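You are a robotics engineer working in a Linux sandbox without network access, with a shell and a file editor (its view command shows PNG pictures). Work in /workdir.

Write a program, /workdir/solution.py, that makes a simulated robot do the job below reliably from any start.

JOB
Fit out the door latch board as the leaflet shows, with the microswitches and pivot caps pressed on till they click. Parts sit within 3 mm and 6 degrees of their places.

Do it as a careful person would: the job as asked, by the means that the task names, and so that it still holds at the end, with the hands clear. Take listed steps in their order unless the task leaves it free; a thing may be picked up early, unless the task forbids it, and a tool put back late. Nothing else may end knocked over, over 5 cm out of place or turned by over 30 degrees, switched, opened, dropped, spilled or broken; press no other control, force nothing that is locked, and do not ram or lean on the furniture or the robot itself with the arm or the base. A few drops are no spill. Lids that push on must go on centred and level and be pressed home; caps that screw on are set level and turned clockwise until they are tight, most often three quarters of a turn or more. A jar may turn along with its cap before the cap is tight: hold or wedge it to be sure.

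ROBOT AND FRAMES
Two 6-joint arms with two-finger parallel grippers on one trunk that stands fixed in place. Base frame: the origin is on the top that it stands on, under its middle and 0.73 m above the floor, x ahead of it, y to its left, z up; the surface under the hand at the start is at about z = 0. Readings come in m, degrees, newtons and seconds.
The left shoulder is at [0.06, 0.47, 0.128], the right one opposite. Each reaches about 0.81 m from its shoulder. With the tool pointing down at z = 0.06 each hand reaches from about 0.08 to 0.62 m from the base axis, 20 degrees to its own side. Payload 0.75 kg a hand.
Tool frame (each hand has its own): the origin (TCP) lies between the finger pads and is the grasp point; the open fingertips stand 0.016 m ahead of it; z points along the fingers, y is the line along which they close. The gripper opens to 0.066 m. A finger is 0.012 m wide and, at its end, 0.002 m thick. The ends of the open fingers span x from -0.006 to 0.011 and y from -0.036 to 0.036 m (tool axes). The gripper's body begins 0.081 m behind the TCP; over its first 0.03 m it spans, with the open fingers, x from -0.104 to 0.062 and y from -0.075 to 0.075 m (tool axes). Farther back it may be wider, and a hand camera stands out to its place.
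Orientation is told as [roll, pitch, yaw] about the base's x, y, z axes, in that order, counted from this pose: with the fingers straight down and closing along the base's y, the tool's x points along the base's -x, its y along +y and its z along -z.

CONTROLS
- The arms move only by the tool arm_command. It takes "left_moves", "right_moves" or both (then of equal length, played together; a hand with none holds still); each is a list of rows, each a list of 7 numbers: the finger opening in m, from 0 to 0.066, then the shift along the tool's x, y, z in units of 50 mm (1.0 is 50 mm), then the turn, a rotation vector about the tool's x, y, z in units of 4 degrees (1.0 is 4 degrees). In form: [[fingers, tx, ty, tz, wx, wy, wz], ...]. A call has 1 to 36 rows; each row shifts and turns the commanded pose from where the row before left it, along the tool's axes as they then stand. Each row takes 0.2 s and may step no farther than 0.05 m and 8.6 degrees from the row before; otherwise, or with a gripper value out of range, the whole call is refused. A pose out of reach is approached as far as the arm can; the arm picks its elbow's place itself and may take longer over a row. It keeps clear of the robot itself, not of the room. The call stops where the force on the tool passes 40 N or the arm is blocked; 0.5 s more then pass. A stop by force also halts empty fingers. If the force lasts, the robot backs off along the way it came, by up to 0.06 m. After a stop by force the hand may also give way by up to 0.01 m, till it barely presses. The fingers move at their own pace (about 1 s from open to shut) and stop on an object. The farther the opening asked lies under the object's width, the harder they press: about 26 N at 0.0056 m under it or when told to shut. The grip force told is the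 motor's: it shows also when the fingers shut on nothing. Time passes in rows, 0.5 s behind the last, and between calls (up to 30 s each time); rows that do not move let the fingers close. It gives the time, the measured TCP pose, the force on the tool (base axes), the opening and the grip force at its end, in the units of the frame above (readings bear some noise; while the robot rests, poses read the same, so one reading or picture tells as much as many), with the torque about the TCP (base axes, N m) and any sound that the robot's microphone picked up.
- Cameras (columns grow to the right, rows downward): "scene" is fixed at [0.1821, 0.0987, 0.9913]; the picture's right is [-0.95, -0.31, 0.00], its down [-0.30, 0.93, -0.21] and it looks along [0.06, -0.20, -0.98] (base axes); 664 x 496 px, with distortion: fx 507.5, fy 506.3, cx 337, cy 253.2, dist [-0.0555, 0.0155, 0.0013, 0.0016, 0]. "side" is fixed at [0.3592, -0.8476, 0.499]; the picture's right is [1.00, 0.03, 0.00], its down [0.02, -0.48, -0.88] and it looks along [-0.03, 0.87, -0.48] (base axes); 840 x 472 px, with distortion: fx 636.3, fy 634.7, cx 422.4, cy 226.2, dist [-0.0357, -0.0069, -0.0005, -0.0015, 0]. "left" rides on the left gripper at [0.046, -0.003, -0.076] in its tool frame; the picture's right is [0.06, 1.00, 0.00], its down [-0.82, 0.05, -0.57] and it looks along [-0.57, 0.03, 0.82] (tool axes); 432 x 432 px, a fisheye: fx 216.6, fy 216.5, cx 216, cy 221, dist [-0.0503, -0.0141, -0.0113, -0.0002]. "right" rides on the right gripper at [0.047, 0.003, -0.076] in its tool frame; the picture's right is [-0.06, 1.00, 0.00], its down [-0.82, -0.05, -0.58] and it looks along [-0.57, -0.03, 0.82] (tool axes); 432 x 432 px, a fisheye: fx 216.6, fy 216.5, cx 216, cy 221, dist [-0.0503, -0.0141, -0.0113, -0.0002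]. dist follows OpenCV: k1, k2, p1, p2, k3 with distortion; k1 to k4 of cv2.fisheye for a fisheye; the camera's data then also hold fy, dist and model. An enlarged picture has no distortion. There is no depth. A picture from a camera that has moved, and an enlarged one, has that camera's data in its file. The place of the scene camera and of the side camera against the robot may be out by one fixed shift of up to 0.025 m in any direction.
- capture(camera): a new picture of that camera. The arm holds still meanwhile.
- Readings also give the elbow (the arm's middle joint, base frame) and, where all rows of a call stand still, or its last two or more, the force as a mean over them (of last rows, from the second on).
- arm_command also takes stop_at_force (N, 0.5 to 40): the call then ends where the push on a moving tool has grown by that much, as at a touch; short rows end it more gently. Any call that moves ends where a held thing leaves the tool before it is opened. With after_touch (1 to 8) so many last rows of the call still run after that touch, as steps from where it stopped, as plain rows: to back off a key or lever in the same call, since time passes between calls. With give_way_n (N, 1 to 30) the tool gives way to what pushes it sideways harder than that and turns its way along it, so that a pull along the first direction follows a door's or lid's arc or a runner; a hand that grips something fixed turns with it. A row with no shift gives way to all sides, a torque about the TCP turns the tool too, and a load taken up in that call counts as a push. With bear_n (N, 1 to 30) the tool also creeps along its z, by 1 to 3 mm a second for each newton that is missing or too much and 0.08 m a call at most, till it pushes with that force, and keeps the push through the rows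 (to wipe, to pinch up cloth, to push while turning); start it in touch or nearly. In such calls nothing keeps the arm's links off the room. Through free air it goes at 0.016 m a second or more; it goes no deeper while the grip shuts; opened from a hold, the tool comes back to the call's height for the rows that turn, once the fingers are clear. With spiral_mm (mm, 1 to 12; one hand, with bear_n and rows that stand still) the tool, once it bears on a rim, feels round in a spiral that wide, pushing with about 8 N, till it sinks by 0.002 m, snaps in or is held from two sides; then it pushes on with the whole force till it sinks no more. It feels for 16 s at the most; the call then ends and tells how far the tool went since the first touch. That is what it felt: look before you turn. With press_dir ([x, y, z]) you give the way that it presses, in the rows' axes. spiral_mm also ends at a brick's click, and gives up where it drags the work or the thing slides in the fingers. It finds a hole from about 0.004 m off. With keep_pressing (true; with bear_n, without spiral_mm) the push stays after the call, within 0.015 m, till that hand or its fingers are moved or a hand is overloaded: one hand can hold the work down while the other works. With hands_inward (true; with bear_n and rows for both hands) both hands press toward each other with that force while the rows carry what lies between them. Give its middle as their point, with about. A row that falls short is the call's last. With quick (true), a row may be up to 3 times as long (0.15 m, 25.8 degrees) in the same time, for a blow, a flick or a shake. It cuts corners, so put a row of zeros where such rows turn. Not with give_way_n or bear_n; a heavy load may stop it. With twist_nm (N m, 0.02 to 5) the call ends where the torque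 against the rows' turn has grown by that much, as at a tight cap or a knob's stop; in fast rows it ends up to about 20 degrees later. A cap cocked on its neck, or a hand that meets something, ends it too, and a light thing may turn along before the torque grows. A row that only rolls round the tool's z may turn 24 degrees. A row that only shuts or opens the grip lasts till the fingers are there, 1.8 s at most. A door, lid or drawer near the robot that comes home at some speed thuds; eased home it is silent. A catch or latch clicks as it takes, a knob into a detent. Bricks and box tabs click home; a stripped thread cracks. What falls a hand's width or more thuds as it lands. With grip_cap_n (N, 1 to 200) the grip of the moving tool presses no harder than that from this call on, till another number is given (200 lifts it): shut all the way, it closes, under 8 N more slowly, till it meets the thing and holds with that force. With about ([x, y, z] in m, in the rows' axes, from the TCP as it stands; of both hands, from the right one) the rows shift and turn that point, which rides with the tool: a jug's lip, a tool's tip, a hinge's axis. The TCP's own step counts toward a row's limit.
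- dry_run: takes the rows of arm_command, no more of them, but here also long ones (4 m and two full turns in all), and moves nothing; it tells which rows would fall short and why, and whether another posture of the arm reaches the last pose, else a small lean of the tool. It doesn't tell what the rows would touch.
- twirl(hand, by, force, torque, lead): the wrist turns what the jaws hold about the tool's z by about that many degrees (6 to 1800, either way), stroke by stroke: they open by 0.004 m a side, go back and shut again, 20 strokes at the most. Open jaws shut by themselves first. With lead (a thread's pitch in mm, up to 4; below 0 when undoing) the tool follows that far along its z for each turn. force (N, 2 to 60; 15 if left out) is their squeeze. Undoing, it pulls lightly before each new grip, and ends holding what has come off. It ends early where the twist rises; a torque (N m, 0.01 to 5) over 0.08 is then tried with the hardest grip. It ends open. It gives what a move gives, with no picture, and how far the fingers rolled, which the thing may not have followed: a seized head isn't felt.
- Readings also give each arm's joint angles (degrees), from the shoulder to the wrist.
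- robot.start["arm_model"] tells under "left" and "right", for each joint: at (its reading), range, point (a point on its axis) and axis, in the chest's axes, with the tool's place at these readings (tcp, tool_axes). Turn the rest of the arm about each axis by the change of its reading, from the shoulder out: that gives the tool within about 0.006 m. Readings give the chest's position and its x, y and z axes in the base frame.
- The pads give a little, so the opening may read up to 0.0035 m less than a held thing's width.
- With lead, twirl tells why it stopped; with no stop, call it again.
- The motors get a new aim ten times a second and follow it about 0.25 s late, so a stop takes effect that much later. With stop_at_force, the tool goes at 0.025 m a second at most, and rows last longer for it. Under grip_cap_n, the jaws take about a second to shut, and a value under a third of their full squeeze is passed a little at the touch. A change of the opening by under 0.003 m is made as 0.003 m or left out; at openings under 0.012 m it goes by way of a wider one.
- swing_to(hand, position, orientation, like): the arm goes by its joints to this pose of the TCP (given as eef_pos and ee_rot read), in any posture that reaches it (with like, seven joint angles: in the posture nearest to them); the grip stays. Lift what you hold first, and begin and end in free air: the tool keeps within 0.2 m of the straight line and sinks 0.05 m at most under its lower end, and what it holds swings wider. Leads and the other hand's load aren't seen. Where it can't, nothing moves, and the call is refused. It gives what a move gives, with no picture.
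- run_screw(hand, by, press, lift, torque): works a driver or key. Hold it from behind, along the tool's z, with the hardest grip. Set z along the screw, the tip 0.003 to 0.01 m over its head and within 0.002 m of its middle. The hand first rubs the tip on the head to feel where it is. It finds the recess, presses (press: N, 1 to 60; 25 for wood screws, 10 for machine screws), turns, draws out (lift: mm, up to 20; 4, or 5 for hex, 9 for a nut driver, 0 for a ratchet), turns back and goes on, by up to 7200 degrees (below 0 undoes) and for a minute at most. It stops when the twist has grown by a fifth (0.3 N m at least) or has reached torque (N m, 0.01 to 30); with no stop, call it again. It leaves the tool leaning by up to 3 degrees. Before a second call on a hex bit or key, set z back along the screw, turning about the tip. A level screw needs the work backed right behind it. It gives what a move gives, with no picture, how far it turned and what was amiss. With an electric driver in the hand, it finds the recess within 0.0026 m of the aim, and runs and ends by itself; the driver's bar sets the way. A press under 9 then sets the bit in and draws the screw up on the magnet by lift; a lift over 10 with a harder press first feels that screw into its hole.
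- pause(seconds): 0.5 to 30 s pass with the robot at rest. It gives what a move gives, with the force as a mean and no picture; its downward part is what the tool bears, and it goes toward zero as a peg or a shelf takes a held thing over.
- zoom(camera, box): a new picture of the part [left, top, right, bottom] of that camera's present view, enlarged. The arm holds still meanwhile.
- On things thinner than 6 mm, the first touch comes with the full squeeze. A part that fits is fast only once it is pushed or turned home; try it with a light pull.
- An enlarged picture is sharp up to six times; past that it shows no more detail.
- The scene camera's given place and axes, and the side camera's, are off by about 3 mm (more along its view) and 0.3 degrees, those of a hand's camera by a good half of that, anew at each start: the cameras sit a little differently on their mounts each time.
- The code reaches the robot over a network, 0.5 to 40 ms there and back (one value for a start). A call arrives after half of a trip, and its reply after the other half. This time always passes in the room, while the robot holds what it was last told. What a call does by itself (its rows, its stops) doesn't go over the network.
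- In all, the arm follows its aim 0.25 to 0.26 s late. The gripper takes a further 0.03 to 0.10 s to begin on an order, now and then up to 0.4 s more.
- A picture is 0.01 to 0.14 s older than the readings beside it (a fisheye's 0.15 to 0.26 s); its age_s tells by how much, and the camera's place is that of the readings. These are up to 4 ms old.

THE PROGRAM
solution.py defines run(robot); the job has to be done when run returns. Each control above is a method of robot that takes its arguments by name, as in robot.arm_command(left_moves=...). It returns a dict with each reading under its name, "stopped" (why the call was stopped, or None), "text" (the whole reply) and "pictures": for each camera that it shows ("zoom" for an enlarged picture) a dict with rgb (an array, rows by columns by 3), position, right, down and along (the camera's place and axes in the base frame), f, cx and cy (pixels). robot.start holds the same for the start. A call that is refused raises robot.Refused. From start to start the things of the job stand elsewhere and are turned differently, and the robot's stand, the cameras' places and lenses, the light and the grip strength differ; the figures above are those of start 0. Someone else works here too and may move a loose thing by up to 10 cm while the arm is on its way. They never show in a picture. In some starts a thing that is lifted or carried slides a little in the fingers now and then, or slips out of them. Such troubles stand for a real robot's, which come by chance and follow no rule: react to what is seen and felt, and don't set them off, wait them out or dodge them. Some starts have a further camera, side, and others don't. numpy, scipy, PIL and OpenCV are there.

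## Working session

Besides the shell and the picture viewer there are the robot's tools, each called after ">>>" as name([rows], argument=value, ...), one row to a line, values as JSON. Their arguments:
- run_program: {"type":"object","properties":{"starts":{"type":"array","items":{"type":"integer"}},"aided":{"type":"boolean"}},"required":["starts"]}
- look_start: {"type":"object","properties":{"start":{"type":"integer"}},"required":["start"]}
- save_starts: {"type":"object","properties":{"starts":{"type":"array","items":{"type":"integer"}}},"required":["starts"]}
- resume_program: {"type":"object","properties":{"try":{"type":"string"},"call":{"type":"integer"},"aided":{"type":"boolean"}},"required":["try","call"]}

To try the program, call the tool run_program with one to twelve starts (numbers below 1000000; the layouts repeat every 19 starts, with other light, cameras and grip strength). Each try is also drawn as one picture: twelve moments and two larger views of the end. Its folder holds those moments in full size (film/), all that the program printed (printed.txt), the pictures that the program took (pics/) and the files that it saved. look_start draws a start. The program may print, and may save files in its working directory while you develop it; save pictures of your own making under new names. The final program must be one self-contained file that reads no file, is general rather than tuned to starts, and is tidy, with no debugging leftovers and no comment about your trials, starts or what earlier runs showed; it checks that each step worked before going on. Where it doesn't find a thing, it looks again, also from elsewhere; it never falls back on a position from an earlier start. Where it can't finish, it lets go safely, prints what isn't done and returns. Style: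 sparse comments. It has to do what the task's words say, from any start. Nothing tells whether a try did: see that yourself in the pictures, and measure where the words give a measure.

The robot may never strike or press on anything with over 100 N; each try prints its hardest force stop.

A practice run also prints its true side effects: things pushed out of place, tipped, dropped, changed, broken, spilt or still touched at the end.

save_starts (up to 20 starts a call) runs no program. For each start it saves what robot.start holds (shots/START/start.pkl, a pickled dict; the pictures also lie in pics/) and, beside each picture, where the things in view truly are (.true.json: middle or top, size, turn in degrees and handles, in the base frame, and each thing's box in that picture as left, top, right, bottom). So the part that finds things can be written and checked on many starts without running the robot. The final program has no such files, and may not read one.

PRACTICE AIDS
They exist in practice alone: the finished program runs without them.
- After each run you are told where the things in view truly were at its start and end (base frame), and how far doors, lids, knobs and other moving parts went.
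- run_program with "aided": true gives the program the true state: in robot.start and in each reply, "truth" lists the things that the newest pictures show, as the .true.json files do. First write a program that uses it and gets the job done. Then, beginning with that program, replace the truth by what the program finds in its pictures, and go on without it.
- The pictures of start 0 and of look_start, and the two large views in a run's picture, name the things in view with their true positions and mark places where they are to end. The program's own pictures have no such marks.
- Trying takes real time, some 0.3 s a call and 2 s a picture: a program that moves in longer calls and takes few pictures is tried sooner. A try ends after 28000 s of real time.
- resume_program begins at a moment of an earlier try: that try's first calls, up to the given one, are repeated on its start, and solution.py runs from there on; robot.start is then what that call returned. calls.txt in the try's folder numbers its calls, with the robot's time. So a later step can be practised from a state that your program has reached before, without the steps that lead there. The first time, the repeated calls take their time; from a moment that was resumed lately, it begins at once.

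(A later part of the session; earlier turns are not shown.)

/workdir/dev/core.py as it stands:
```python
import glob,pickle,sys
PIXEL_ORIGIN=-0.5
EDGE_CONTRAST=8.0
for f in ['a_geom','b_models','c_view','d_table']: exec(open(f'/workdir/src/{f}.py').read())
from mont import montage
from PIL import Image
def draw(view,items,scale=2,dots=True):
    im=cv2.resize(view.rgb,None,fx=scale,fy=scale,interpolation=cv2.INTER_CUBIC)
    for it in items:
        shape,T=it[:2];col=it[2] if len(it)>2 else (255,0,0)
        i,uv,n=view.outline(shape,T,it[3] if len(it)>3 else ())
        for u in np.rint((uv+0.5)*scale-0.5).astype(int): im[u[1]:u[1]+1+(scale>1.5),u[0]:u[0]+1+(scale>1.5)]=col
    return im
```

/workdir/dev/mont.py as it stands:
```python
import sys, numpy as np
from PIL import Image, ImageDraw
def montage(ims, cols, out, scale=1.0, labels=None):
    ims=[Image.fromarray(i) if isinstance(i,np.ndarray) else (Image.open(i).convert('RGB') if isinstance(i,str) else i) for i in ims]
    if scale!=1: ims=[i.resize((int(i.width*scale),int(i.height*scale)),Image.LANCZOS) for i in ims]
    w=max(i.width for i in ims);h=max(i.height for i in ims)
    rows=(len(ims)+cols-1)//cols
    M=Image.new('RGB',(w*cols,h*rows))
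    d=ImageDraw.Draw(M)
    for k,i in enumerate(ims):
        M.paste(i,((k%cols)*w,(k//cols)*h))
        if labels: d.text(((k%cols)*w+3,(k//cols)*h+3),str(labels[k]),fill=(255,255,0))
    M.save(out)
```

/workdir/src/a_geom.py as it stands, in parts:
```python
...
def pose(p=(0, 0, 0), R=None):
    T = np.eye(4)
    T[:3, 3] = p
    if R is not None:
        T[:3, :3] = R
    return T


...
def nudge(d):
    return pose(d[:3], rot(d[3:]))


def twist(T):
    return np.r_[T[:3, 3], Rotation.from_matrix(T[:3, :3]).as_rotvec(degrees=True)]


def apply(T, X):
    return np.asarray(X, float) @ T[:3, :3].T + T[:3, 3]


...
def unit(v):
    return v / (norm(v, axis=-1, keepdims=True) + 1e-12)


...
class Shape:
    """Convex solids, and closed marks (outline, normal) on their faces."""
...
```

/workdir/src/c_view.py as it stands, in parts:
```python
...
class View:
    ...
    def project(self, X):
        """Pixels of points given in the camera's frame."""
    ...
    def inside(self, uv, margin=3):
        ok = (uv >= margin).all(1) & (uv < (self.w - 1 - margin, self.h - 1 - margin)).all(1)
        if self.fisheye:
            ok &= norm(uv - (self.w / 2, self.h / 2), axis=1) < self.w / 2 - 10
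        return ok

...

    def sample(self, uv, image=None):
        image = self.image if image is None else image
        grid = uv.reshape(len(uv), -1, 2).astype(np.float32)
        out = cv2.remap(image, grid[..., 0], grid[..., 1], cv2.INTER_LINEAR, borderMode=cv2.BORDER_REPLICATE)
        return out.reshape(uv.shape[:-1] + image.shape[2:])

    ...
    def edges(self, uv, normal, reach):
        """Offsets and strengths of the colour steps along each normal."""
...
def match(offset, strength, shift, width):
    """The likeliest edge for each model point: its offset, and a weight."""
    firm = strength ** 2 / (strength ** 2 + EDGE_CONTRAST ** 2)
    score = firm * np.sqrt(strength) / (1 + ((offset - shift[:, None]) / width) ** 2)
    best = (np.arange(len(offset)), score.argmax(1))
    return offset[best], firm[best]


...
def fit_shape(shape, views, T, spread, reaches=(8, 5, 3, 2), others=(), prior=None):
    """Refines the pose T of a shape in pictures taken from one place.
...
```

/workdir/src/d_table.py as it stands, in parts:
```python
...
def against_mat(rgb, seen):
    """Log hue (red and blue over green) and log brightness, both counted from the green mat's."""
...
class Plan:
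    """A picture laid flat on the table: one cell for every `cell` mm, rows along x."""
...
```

```bash
cd /workdir; export OMP_NUM_THREADS=1
cat > dev/t12.py <<'E'
from core import *
D=pickle.load(open('runs/008_start3/D.pkl','rb'))['D']
print([(d['g'],d['gap'],d['ff']) for d in D[:16:2]])
g=lambda d:(255*(d['pic']['rgb']/255.)**0.55).astype(np.uint8)
montage([g(D[i]) for i in (0,4,12,16,1,5,9,13)],4,'v/a.png')
E
python dev/t12.py
```

```text
[(66, 0.0659, 0.0), (50, 0.05, 0.1), (35, 0.035, 0.1), (20, 0.02, 0.0), (15, 0.015, 0.0), (8, 0.008, 0.1), (0, 0.0, 25.8), (66, 0.0659, 0.1)]
```

View /workdir/v/a.png

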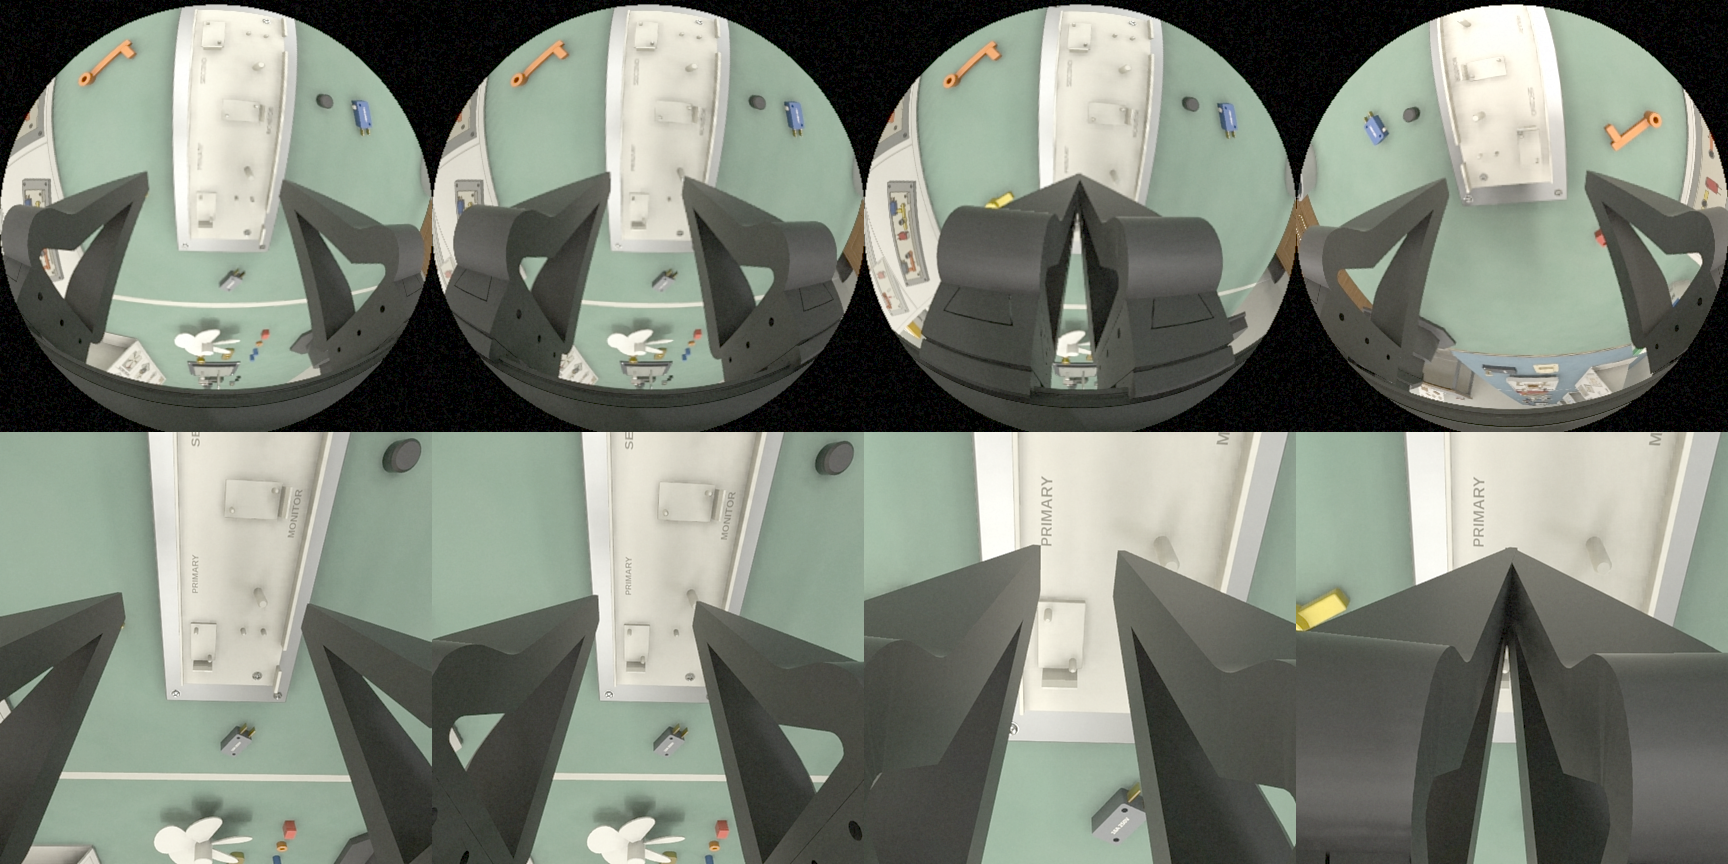

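```bash
cd /workdir; export OMP_NUM_THREADS=1
cat > dev/t13.py <<'E'
from core import *
np.set_printoptions(suppress=True,linewidth=200)
P=dict(xa=-6,xb=6,t=1.5,xc=-10,yc=0,xd=17,yd=0,xe=14,ye=17,xf=-8)
def verts(p,gap):
    g=type('P',(),p)
    V=np.array([(g.xa,0,16),(g.xb,0,16),(g.xb,g.t,16),(g.xa,g.t,16),(g.xc,g.yc,-14),(g.xd,g.yd,-14),(g.xe,g.ye,-14),(g.xf,g.ye,-14)],float)+(0,gap/2,0)
    return [V,V*(1,-1,1)]
G=[]
for st in (3,14):
    D=pickle.load(open(f'runs/008_start{st}/D.pkl','rb'))['D']
    for s in('left','right'):
        ds=[d for d in D if d['side']==s][1::2][:6]
        vs=[View(d['pic']) for d in ds]
        G.append(dict(M=inv(ds[0]['T'])@vs[0].T,v=vs,gap=[1000*d['gap'] for d in ds]))
        print(twist(G[-1]['M']).round(1))
keys=['xa','xb','t','xc','xe','ye'];
E=[(0,1),(1,2),(0,4),(2,6)]
def pts(p,gap):
    A=[];B=[]
    for V in verts(p,gap):
        for a,b in E:
            n=3 if (a,b)==(1,2) else 14
            t=((np.arange(n)+.5)/n)[:,None]*(0.8 if b>3 else 1)
            A.append(V[a]+t*(V[b]-V[a]));B.append(np.tile(unit(V[b]-V[a]),(n,1)))
    return np.vstack(A),np.vstack(B)
x=np.r_[[P[k] for k in keys],np.zeros(6*len(G))];x0=x.copy();n=len(keys)
def proj(x,k,v,gap):
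    p={**P,**dict(zip(keys,x))};A,B=pts(p,gap);T=inv(G[k]['M'])@nudge(x[n+6*k:n+6*k+6])
    u=v.project(apply(T,A));return u,unit(v.project(apply(T,A+.05*B))-u)[:,::-1]*(1,-1)
for reach in (30,25,20,15,10,8,6,4,3,3,3):
    Ms=[]
    for k,g in enumerate(G):
        for v,gap in zip(g['v'],g['gap']):
            u,nr=proj(x,k,v,gap);off,st=v.edges(u,nr,reach);hit,firm=match(off,st*(st>15),np.zeros(len(u)),reach/2)
            Ms.append((k,v,gap,u+nr*hit[:,None],nr,firm*v.inside(u)))
    sd=np.r_[[5]*n,np.tile([1.5,1.5,2,.2,.2,.2],len(G))]
    f=lambda x:np.concatenate([((proj(x,k,v,gap)[0]-t)*nr).sum(1)*w for k,v,gap,t,nr,w in Ms]+[(x-x0)/sd*.5])
    for it in range(3):
        r=f(x);J=np.array([(f(x+d)-r)/1e-4 for d in 1e-4*np.eye(len(x))]).T;w=1/np.sqrt(1+(r/max(reach/4,.6))**2);w[-len(x):]=1
        x=x-np.linalg.lstsq(J*w[:,None],r*w,rcond=None)[0]
    print(reach,np.median(abs(r)).round(2),dict(zip(keys,x.round(2).tolist())))
print(x[n:].reshape(-1,6).round(2))
ims=[]
for k,j in ((0,0),(1,2),(2,3),(3,5)):
    v=G[k]['v'][j];im=cv2.resize((255*(v.rgb/255.)**.55).astype(np.uint8),None,fx=2,fy=2)
    for u in proj(x,k,v,G[k]['gap'][j])[0]: cv2.circle(im,tuple(np.rint(2*u+.5).astype(int).tolist()),1,(255,0,0),-1)
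    ims.append(im[100:560])
montage(ims,2,'v/a.png')
E
python dev/t13.py
```

```text
[ 44.9  -2.9 -76.1 -28.1 -26.3  83.6]
[ 45.7   2.9 -75.6 -26.8 -28.5  90.1]
[ 47.3  -3.5 -76.5 -28.1 -26.4  83.7]
[ 46.8   2.5 -75.8 -26.9 -28.6  90.3]
30 0.82 {'xa': -1.57, 'xb': 7.99, 't': 1.77, 'xc': -4.03, 'xe': 13.21, 'ye': 17.04}
25 0.25 {'xa': -2.1, 'xb': 7.82, 't': 1.55, 'xc': -4.12, 'xe': 13.63, 'ye': 15.35}
20 0.25 {'xa': -2.05, 'xb': 7.85, 't': 1.52, 'xc': -4.25, 'xe': 13.57, 'ye': 15.6}
15 0.26 {'xa': -1.99, 'xb': 7.86, 't': 1.52, 'xc': -4.51, 'xe': 13.56, 'ye': 15.64}
10 0.26 {'xa': -1.93, 'xb': 7.87, 't': 1.51, 'xc': -4.94, 'xe': 13.57, 'ye': 15.65}
8 0.26 {'xa': -1.91, 'xb': 7.87, 't': 1.52, 'xc': -5.21, 'xe': 13.58, 'ye': 15.64}
6 0.24 {'xa': -1.88, 'xb': 7.88, 't': 1.52, 'xc': -5.5, 'xe': 13.56, 'ye': 15.72}
4 0.21 {'xa': -1.85, 'xb': 7.89, 't': 1.52, 'xc': -5.92, 'xe': 13.55, 'ye': 15.78}
3 0.19 {'xa': -1.88, 'xb': 7.9, 't': 1.53, 'xc': -6.09, 'xe': 13.56, 'ye': 15.77}
3 0.19 {'xa': -1.88, 'xb': 7.9, 't': 1.53, 'xc': -6.12, 'xe': 13.56, 'ye': 15.77}
3 0.19 {'xa': -1.88, 'xb': 7.9, 't': 1.53, 'xc': -6.13, 'xe': 13.56, 'ye': 15.77}
[[-1.92 -0.55  2.01 -0.2  -0.01  0.04]
 [ 0.91  2.53 -0.99 -0.01  0.16 -0.11]
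 [ 1.17 -2.71 -0.19 -0.15 -0.05  0.15]
 [ 0.7  -0.57  0.3  -0.13 -0.03 -0.02]]
```

View /workdir/v/a.png

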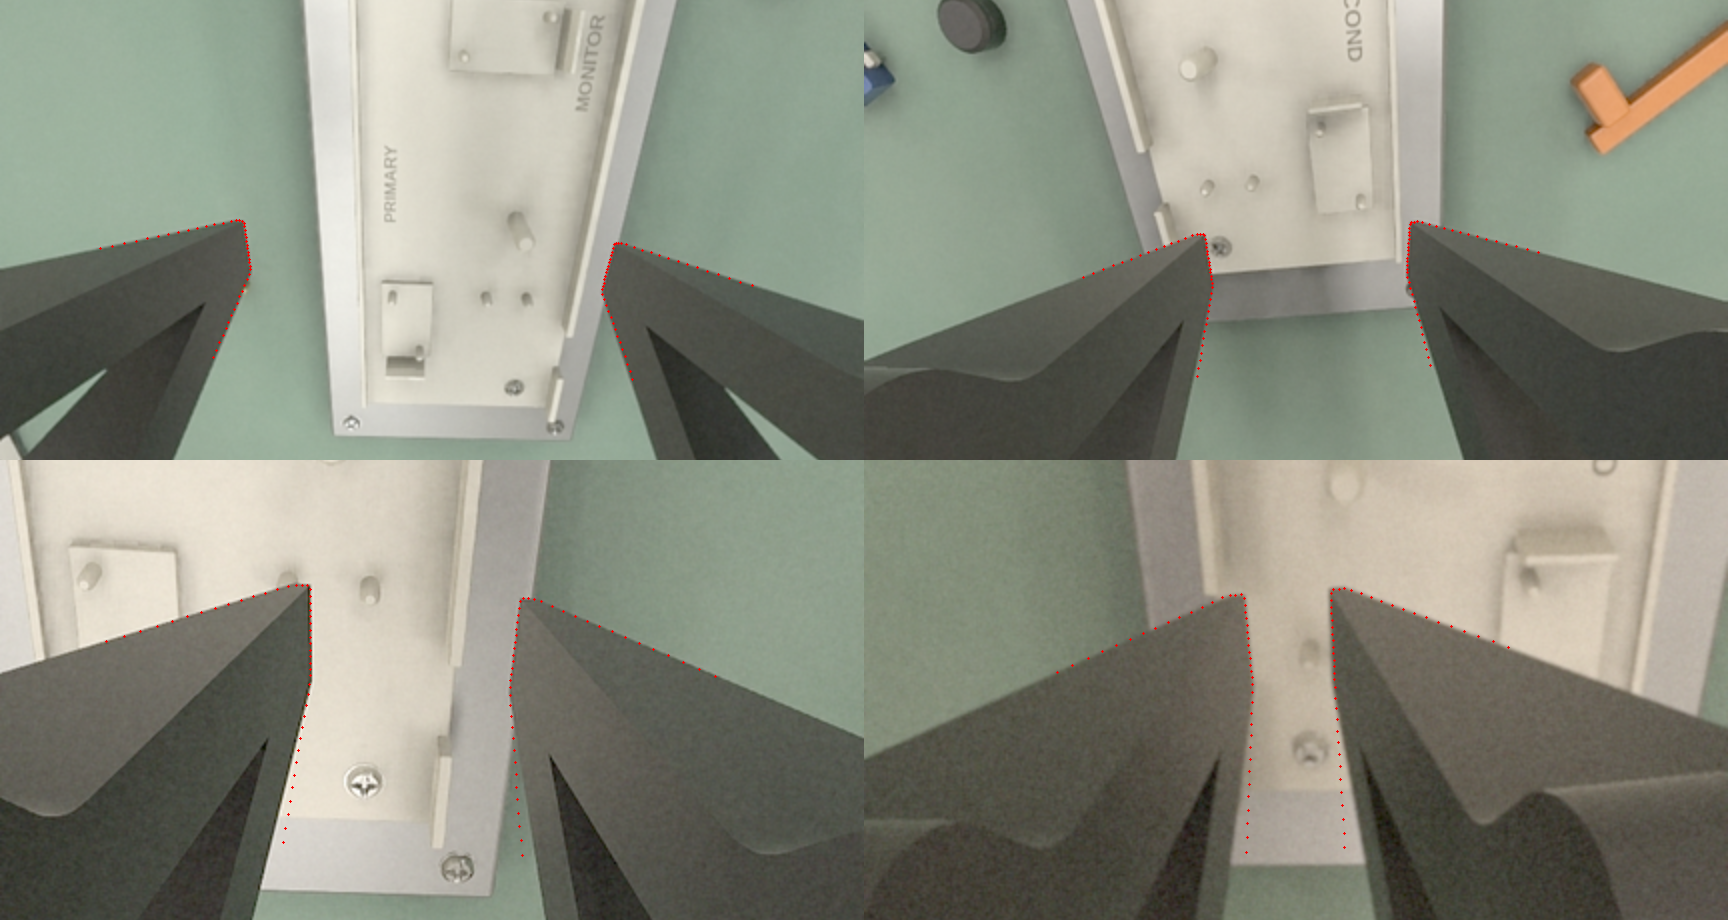

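```bash
cd /workdir; export OMP_NUM_THREADS=1
sed -i "s/keys=\['xa','xb','t','xc','xe','ye'\];/keys=['xa','xb','t','xc','yc','xe','ye','y0']/; s/^P=dict.*/P=dict(xa=-2,xb=8,t=1.5,xc=-8,yc=2,xd=14,yd=2,xe=14,ye=16,xf=-8,y0=0)/; s/(0,gap\/2,0)/(0,gap\/2+g.y0,0)/" dev/t13.py; python dev/t13.py | tail -5
cat >> dev/t13.py <<'E'
# full-picture overlay of a longer wedge
ims=[]
D=pickle.load(open('runs/008_start3/D.pkl','rb'))['D']
for j in (0,6):
    d=D[j];v=View(d['pic']);T=inv(G[0]['M'])@nudge(x[n:n+6]);im=cv2.resize((255*(v.rgb/255.)**.55).astype(np.uint8),None,fx=2,fy=2)
    for V in verts({**P,**dict(zip(keys,x))},1000*d['gap']):
        V[4:]=V[:4]+(V[4:]-V[:4])*70/30
        for a,b in ((0,4),(1,5),(2,6),(3,7),(4,5),(5,6)):
            for u in v.project(apply(T,np.linspace(V[a],V[b],30))): cv2.circle(im,tuple(np.rint(2*u+.5).astype(int).tolist()),1,(255,0,0),-1)
    ims.append(im)
montage(ims,2,'v/a.png')
E
python dev/t13.py >/dev/null
```

```text
3 0.16 {'xa': -1.59, 'xb': 8.35, 't': 1.57, 'xc': -12.4, 'yc': 3.03, 'xe': 13.8, 'ye': 16.38, 'y0': -0.08}
[[-2.21 -0.5   1.62 -0.05 -0.02  0.09]
 [ 0.6   2.46 -1.36 -0.22  0.13 -0.2 ]
 [ 0.86 -2.64 -0.54  0.04 -0.06  0.24]
 [ 0.42 -0.61 -0.13 -0.26 -0.03 -0.08]]
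```

View /workdir/v/a.png

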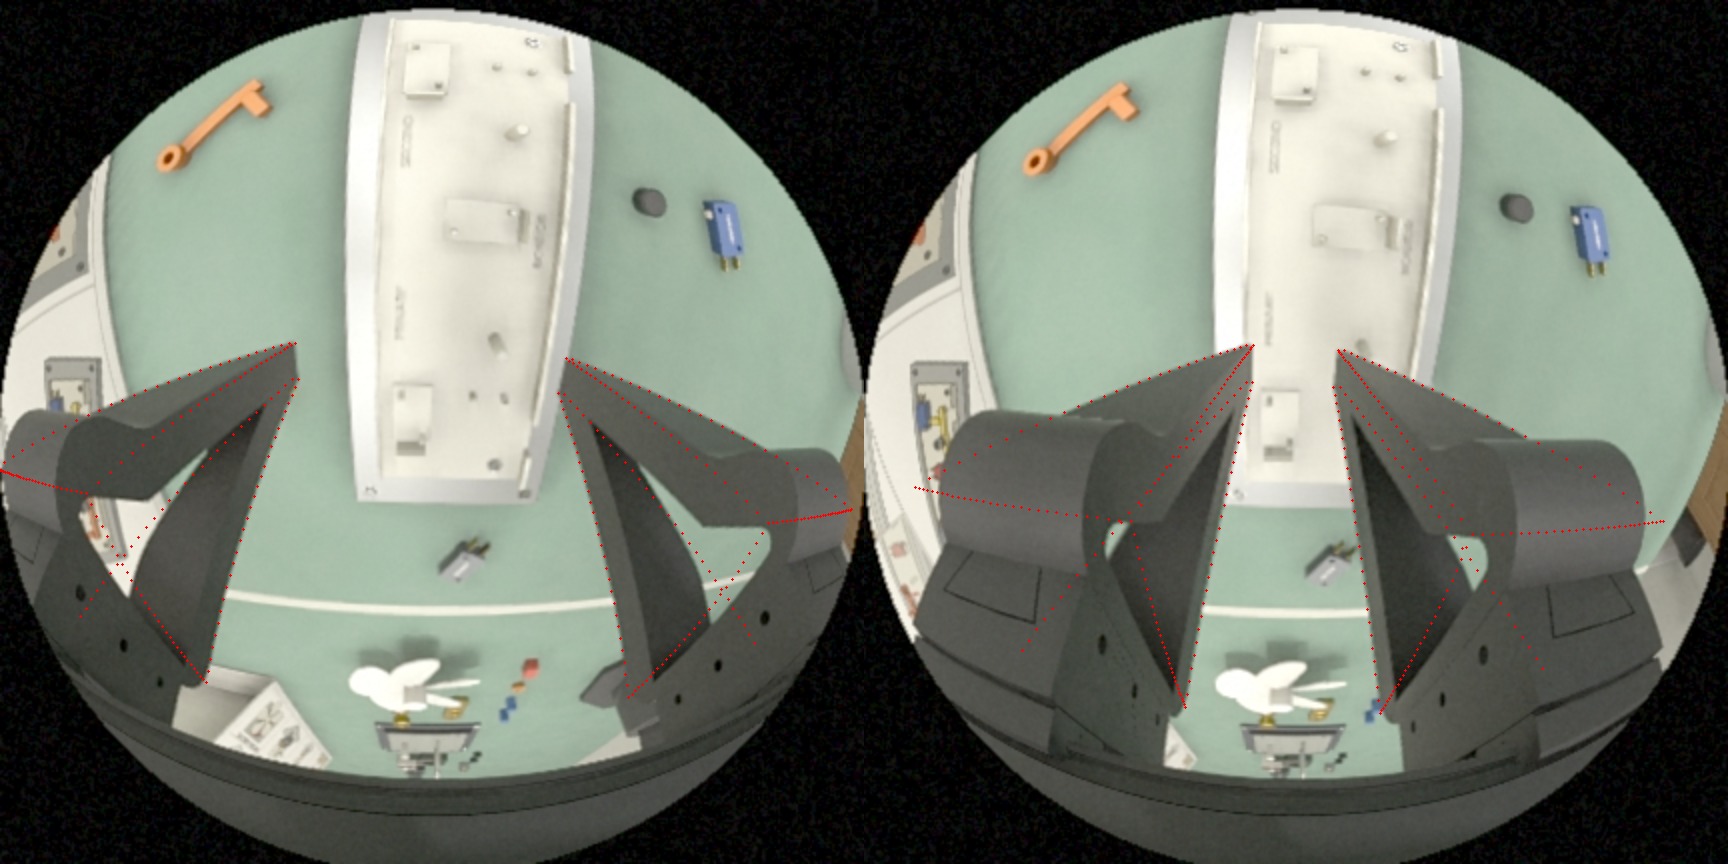

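```bash
cd /workdir; export OMP_NUM_THREADS=1
cat > dev/t14.py <<'E'
from core import *
import json
ims=[]
for st in (0,3,9,13,14,17):
    D=pickle.load(open(f'runs/007_start{st}/D.pkl','rb'))['D']
    v=View(D[0]['pic']);p=Plan(v,v.T,(0,700,-560,480),2)
    im=(p.rgb*p.seen[...,None]).astype(np.uint8)
    ims.append(np.ascontiguousarray(im[::-1,::-1]))
allp=[]
for st in range(19):
    t=json.load(open(glob.glob(f'shots/{st}/pics/*scene*true.json')[0]))
    t=t if isinstance(t,list) else t['things']
    seen={}
    for f in glob.glob(f'shots/{st}/pics/*true.json'):
        t=json.load(open(f));t=t if isinstance(t,list) else t['things']
        for x in t: seen[tuple(x['centre'])]=x['name']
    allp+=[(st,n,c) for c,n in seen.items()]
pickle.dump(allp,open('dev/allp.pkl','wb'))
for st,n,c in allp:
    mine=any(w in n for w in('latch l','microsw','pivot'))
    cv2.circle(ims[-1],(int((480-1000*c[1])/2),int((700-1000*c[0])/2)),2,(255,0,0) if mine else (0,0,255),-1)
montage(ims,3,'v/a.png')
E
python dev/t14.py
```

```text
(no output)
```

View /workdir/v/a.png

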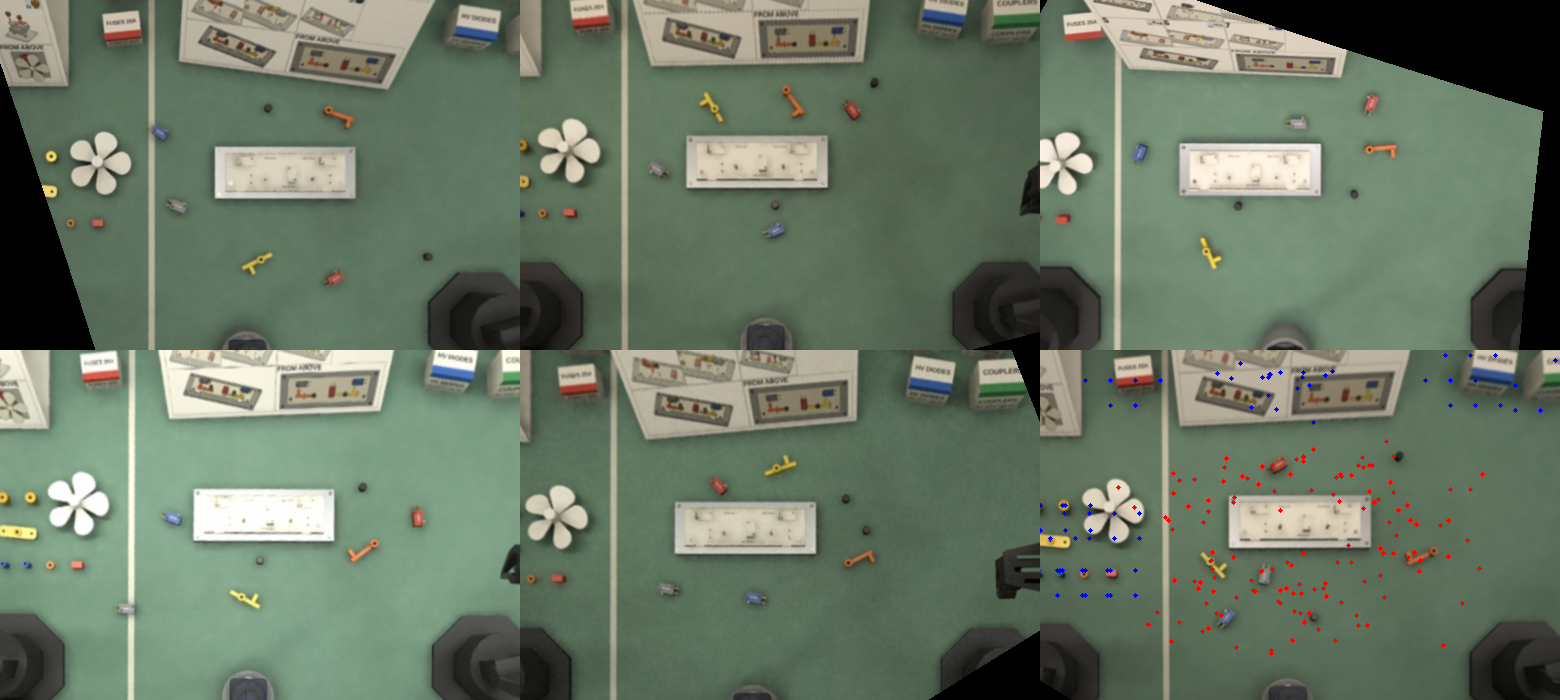

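```bash
cd /workdir; export OMP_NUM_THREADS=1
cat > dev/t15.py <<'E'
from core import *
np.set_printoptions(suppress=True,linewidth=200)
PV=pickle.load(open('dev/pviews.pkl','rb'));S={}
spots={'switch':[(x,y,11) for x in (-6,-2,2,6) for y in (-6,6)],'orange':[(x,0,7) for x in range(-40,-12,4)],'yellow':[(x,0,7) for x in (-22,-18,-14,14,18,32,36)],'cap':[(x,y,12) for x in (-3,0,3) for y in (-3,0,3)]}
for st in (0,3,9,13,14,17):
    D=pickle.load(open(f'runs/007_start{st}/D.pkl','rb'))['D']
    for (s,i),(k,T,q) in PV.items():
        if s==st and q>0.55 and D[i]['side']!='side':
            v=View(D[i]['pic']);h,l=against_mat(v.image,~v.blocked);u=v.project(apply(T,spots[k]))
            c=np.median(v.sample(u[:,None],np.dstack([h,l]).astype(np.float32))[:,0],0)
            S.setdefault((D[i]['tag'],D[i]['side']=='scene'),[]).append(c)
for k in sorted(S): a=np.array(S[k]);print(k,len(a),a.mean(0).round(2),a.min(0).round(2),a.max(0).round(2))
E
python dev/t15.py
```

```text
('blue microswitch', False) 14 [ 0.01  0.56 -0.08] [-0.04  0.5  -0.2 ] [0.06 0.61 0.08]
('blue microswitch', True) 6 [0.07 0.49 0.06] [ 0.02  0.46 -0.05] [0.1  0.54 0.15]
('grey microswitch', False) 12 [0.19 0.16 0.06] [ 0.18  0.15 -0.09] [0.2  0.17 0.23]
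('grey microswitch', True) 5 [0.2  0.16 0.19] [0.2  0.16 0.17] [0.21 0.16 0.2 ]
('orange latch lever', False) 8 [ 0.84 -0.48 -0.06] [ 0.78 -0.67 -0.33] [ 0.88 -0.3   0.19]
('orange latch lever', True) 6 [ 0.76 -0.34  0.11] [ 0.7  -0.45  0.04] [ 0.81 -0.24  0.21]
('pivot cap', False) 22 [ 0.22  0.13 -0.52] [ 0.21 -0.   -1.18] [0.24 0.15 0.06]
('pivot cap', True) 12 [ 0.23  0.13 -0.42] [ 0.22  0.1  -0.74] [ 0.24  0.15 -0.09]
('red microswitch', False) 6 [ 1.02  0.03 -0.23] [ 0.98 -0.04 -0.33] [ 1.12  0.05 -0.16]
('red microswitch', True) 6 [ 0.93  0.06 -0.1 ] [ 0.81  0.03 -0.16] [ 1.01  0.09 -0.  ]
('yellow latch lever', False) 12 [ 0.34 -0.78  0.22] [ 0.34 -0.98  0.03] [ 0.35 -0.67  0.32]
('yellow latch lever', True) 5 [ 0.31 -0.7   0.29] [ 0.22 -0.85  0.24] [ 0.35 -0.43  0.35]
```

```bash
cd /workdir; export OMP_NUM_THREADS=1
cat >> src/b_models.py <<'E'


# The hand's frame lies between the fingertips, z up along the fingers, the camera on its -x side.
FINGERTIPS = pose((3.4, 0, 16), np.diag([-1.0, 1, -1]))


def finger(gap, length):
    tip = np.array([(5, 0, 0), (-5, 0, 0), (-5, 1.57, 0), (5, 1.57, 0)])
    taper = np.array([(0.36, 0.101, 1), (-0.18, 0.101, 1), (-0.18, 0.494, 1), (0.36, 0.494, 1)])
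    return np.vstack([tip, tip + length * taper]) + (0, gap / 2 - 0.08, 0)


def both_sides(*solids):
    return [V * (1, side, 1) for V in solids for side in (1, -1)]


def jaws(gap):
    return both_sides(finger(gap, 80), box(-28, 12, 9, 38, 55, 88) + (0, gap / 2, 0))


HOUSING = np.vstack([box(-62, 110, -30, 30, 95, 170), box(-35, 35, -77, 77, 95, 170)])
E
python - <<'E'
s=open('/workdir/src/c_view.py').read()
s=s.replace('''    def sample(self, uv, image=None):''','''    def block(self, solids, T, margin):
        """Marks what convex solids, posed at T in the camera's frame, cover."""
        mask = np.zeros((self.h, self.w), np.uint8)
        t = np.linspace(0, 1, 12)[:, None, None, None]
        for V in solids:
            X = apply(T, (t * V[:, None] + (1 - t) * V).reshape(-1, 3))
            uv = np.clip(self.project(X[X[:, 2] > 3]), -9000, 9000)
            cv2.fillConvexPoly(mask, cv2.convexHull(np.rint(uv).astype(np.int32)), 1)
        self.blocked |= cv2.dilate(mask, np.ones((2 * margin + 1,) * 2, np.uint8)) > 0

    def sample(self, uv, image=None):''')
open('/workdir/src/c_view.py','w').write(s)
E
cat > dev/t16.py <<'E'
from core import *
from arm0 import read_pose
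np.set_printoptions(suppress=True,linewidth=200)
ims=[]
import time
for st in (0,3,9,13,14,17):
    D=pickle.load(open(f'runs/007_start{st}/D.pkl','rb'))['D']
    for side in ('left','right'):
        res=[]
        for i in [i for i,d in enumerate(D) if d['side']==side and d['tag']=='board'][:6]:
            vs=[View(D[i-1]['pic']),View(D[i]['pic'])];H=D[i]['T']@FINGERTIPS;T=inv(vs[0].T)@H
            F=Shape(both_sides(finger(65.9,35)),spacing=.7)
            keep=(F.points[:,2]<34)
            f=fit_shape(F,vs[:1],T,[2,2,2,.2,.2,.2],(10,8,5,3))
            f=fit_shape(F,vs,f.T,[2,2,2,.2,.2,.2],(5,3,2),prior=T)
            res.append(np.r_[twist(inv(T)@f.T),f.quality])
        res=np.array(res);print(st,side,res.mean(0).round(2),res.std(0).round(2))
        if st in (0,13):
            for v in vs:
                im=draw(v,[(F,f.T)],1);v.block(jaws(66),f.T,3);im[v.blocked]=im[v.blocked]//2+(0,0,100);ims.append(im)
montage(ims,4,'v/a.png')
E
python dev/t16.py
```

```text
0 left [ 0.52  0.43  0.23 -0.07 -0.06  0.03  0.62] [0.41 0.23 0.14 0.02 0.02 0.02 0.02]
0 right [-1.56  0.35 -0.46  0.07 -0.09 -0.03  0.66] [0.11 0.14 0.15 0.01 0.03 0.02 0.01]
3 left [-0.44 -0.06 -1.38 -0.02 -0.13 -0.04  0.64] [0.18 0.44 0.1  0.02 0.02 0.02 0.03]
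3 right [-1.04  2.04  1.51  0.03 -0.09  0.07  0.68] [0.17 0.15 0.23 0.02 0.02 0.02 0.02]
9 left [-2.04  1.69  2.07 -0.13 -0.09  0.19  0.63] [0.09 0.36 0.19 0.03 0.03 0.05 0.03]
9 right [-2.89  1.1   1.19 -0.01 -0.08  0.09  0.67] [0.12 0.18 0.26 0.01 0.02 0.01 0.02]
13 left [-2.28  2.75  0.43 -0.06 -0.15  0.06  0.67] [0.32 0.34 0.22 0.02 0.02 0.02 0.01]
13 right [-0.17  2.38 -0.87  0.09 -0.07 -0.01  0.69] [0.13 0.1  0.14 0.01 0.01 0.03 0.02]
14 left [ 1.09 -1.74  0.18  0.03 -0.11 -0.17  0.66] [0.17 0.36 0.23 0.02 0.02 0.02 0.02]
14 right [-0.18 -0.73 -0.24 -0.01 -0.1   0.05  0.68] [0.17 0.16 0.28 0.01 0.02 0.03 0.02]
17 left [ 0.28 -0.21  1.41  0.02 -0.02 -0.16  0.64] [0.6  0.32 0.23 0.02 0.03 0.04 0.02]
17 right [ 2.09  0.39 -2.99 -0.05 -0.13  0.11  0.68] [0.17 0.13 0.22 0.01 0.02 0.02 0.02]
```

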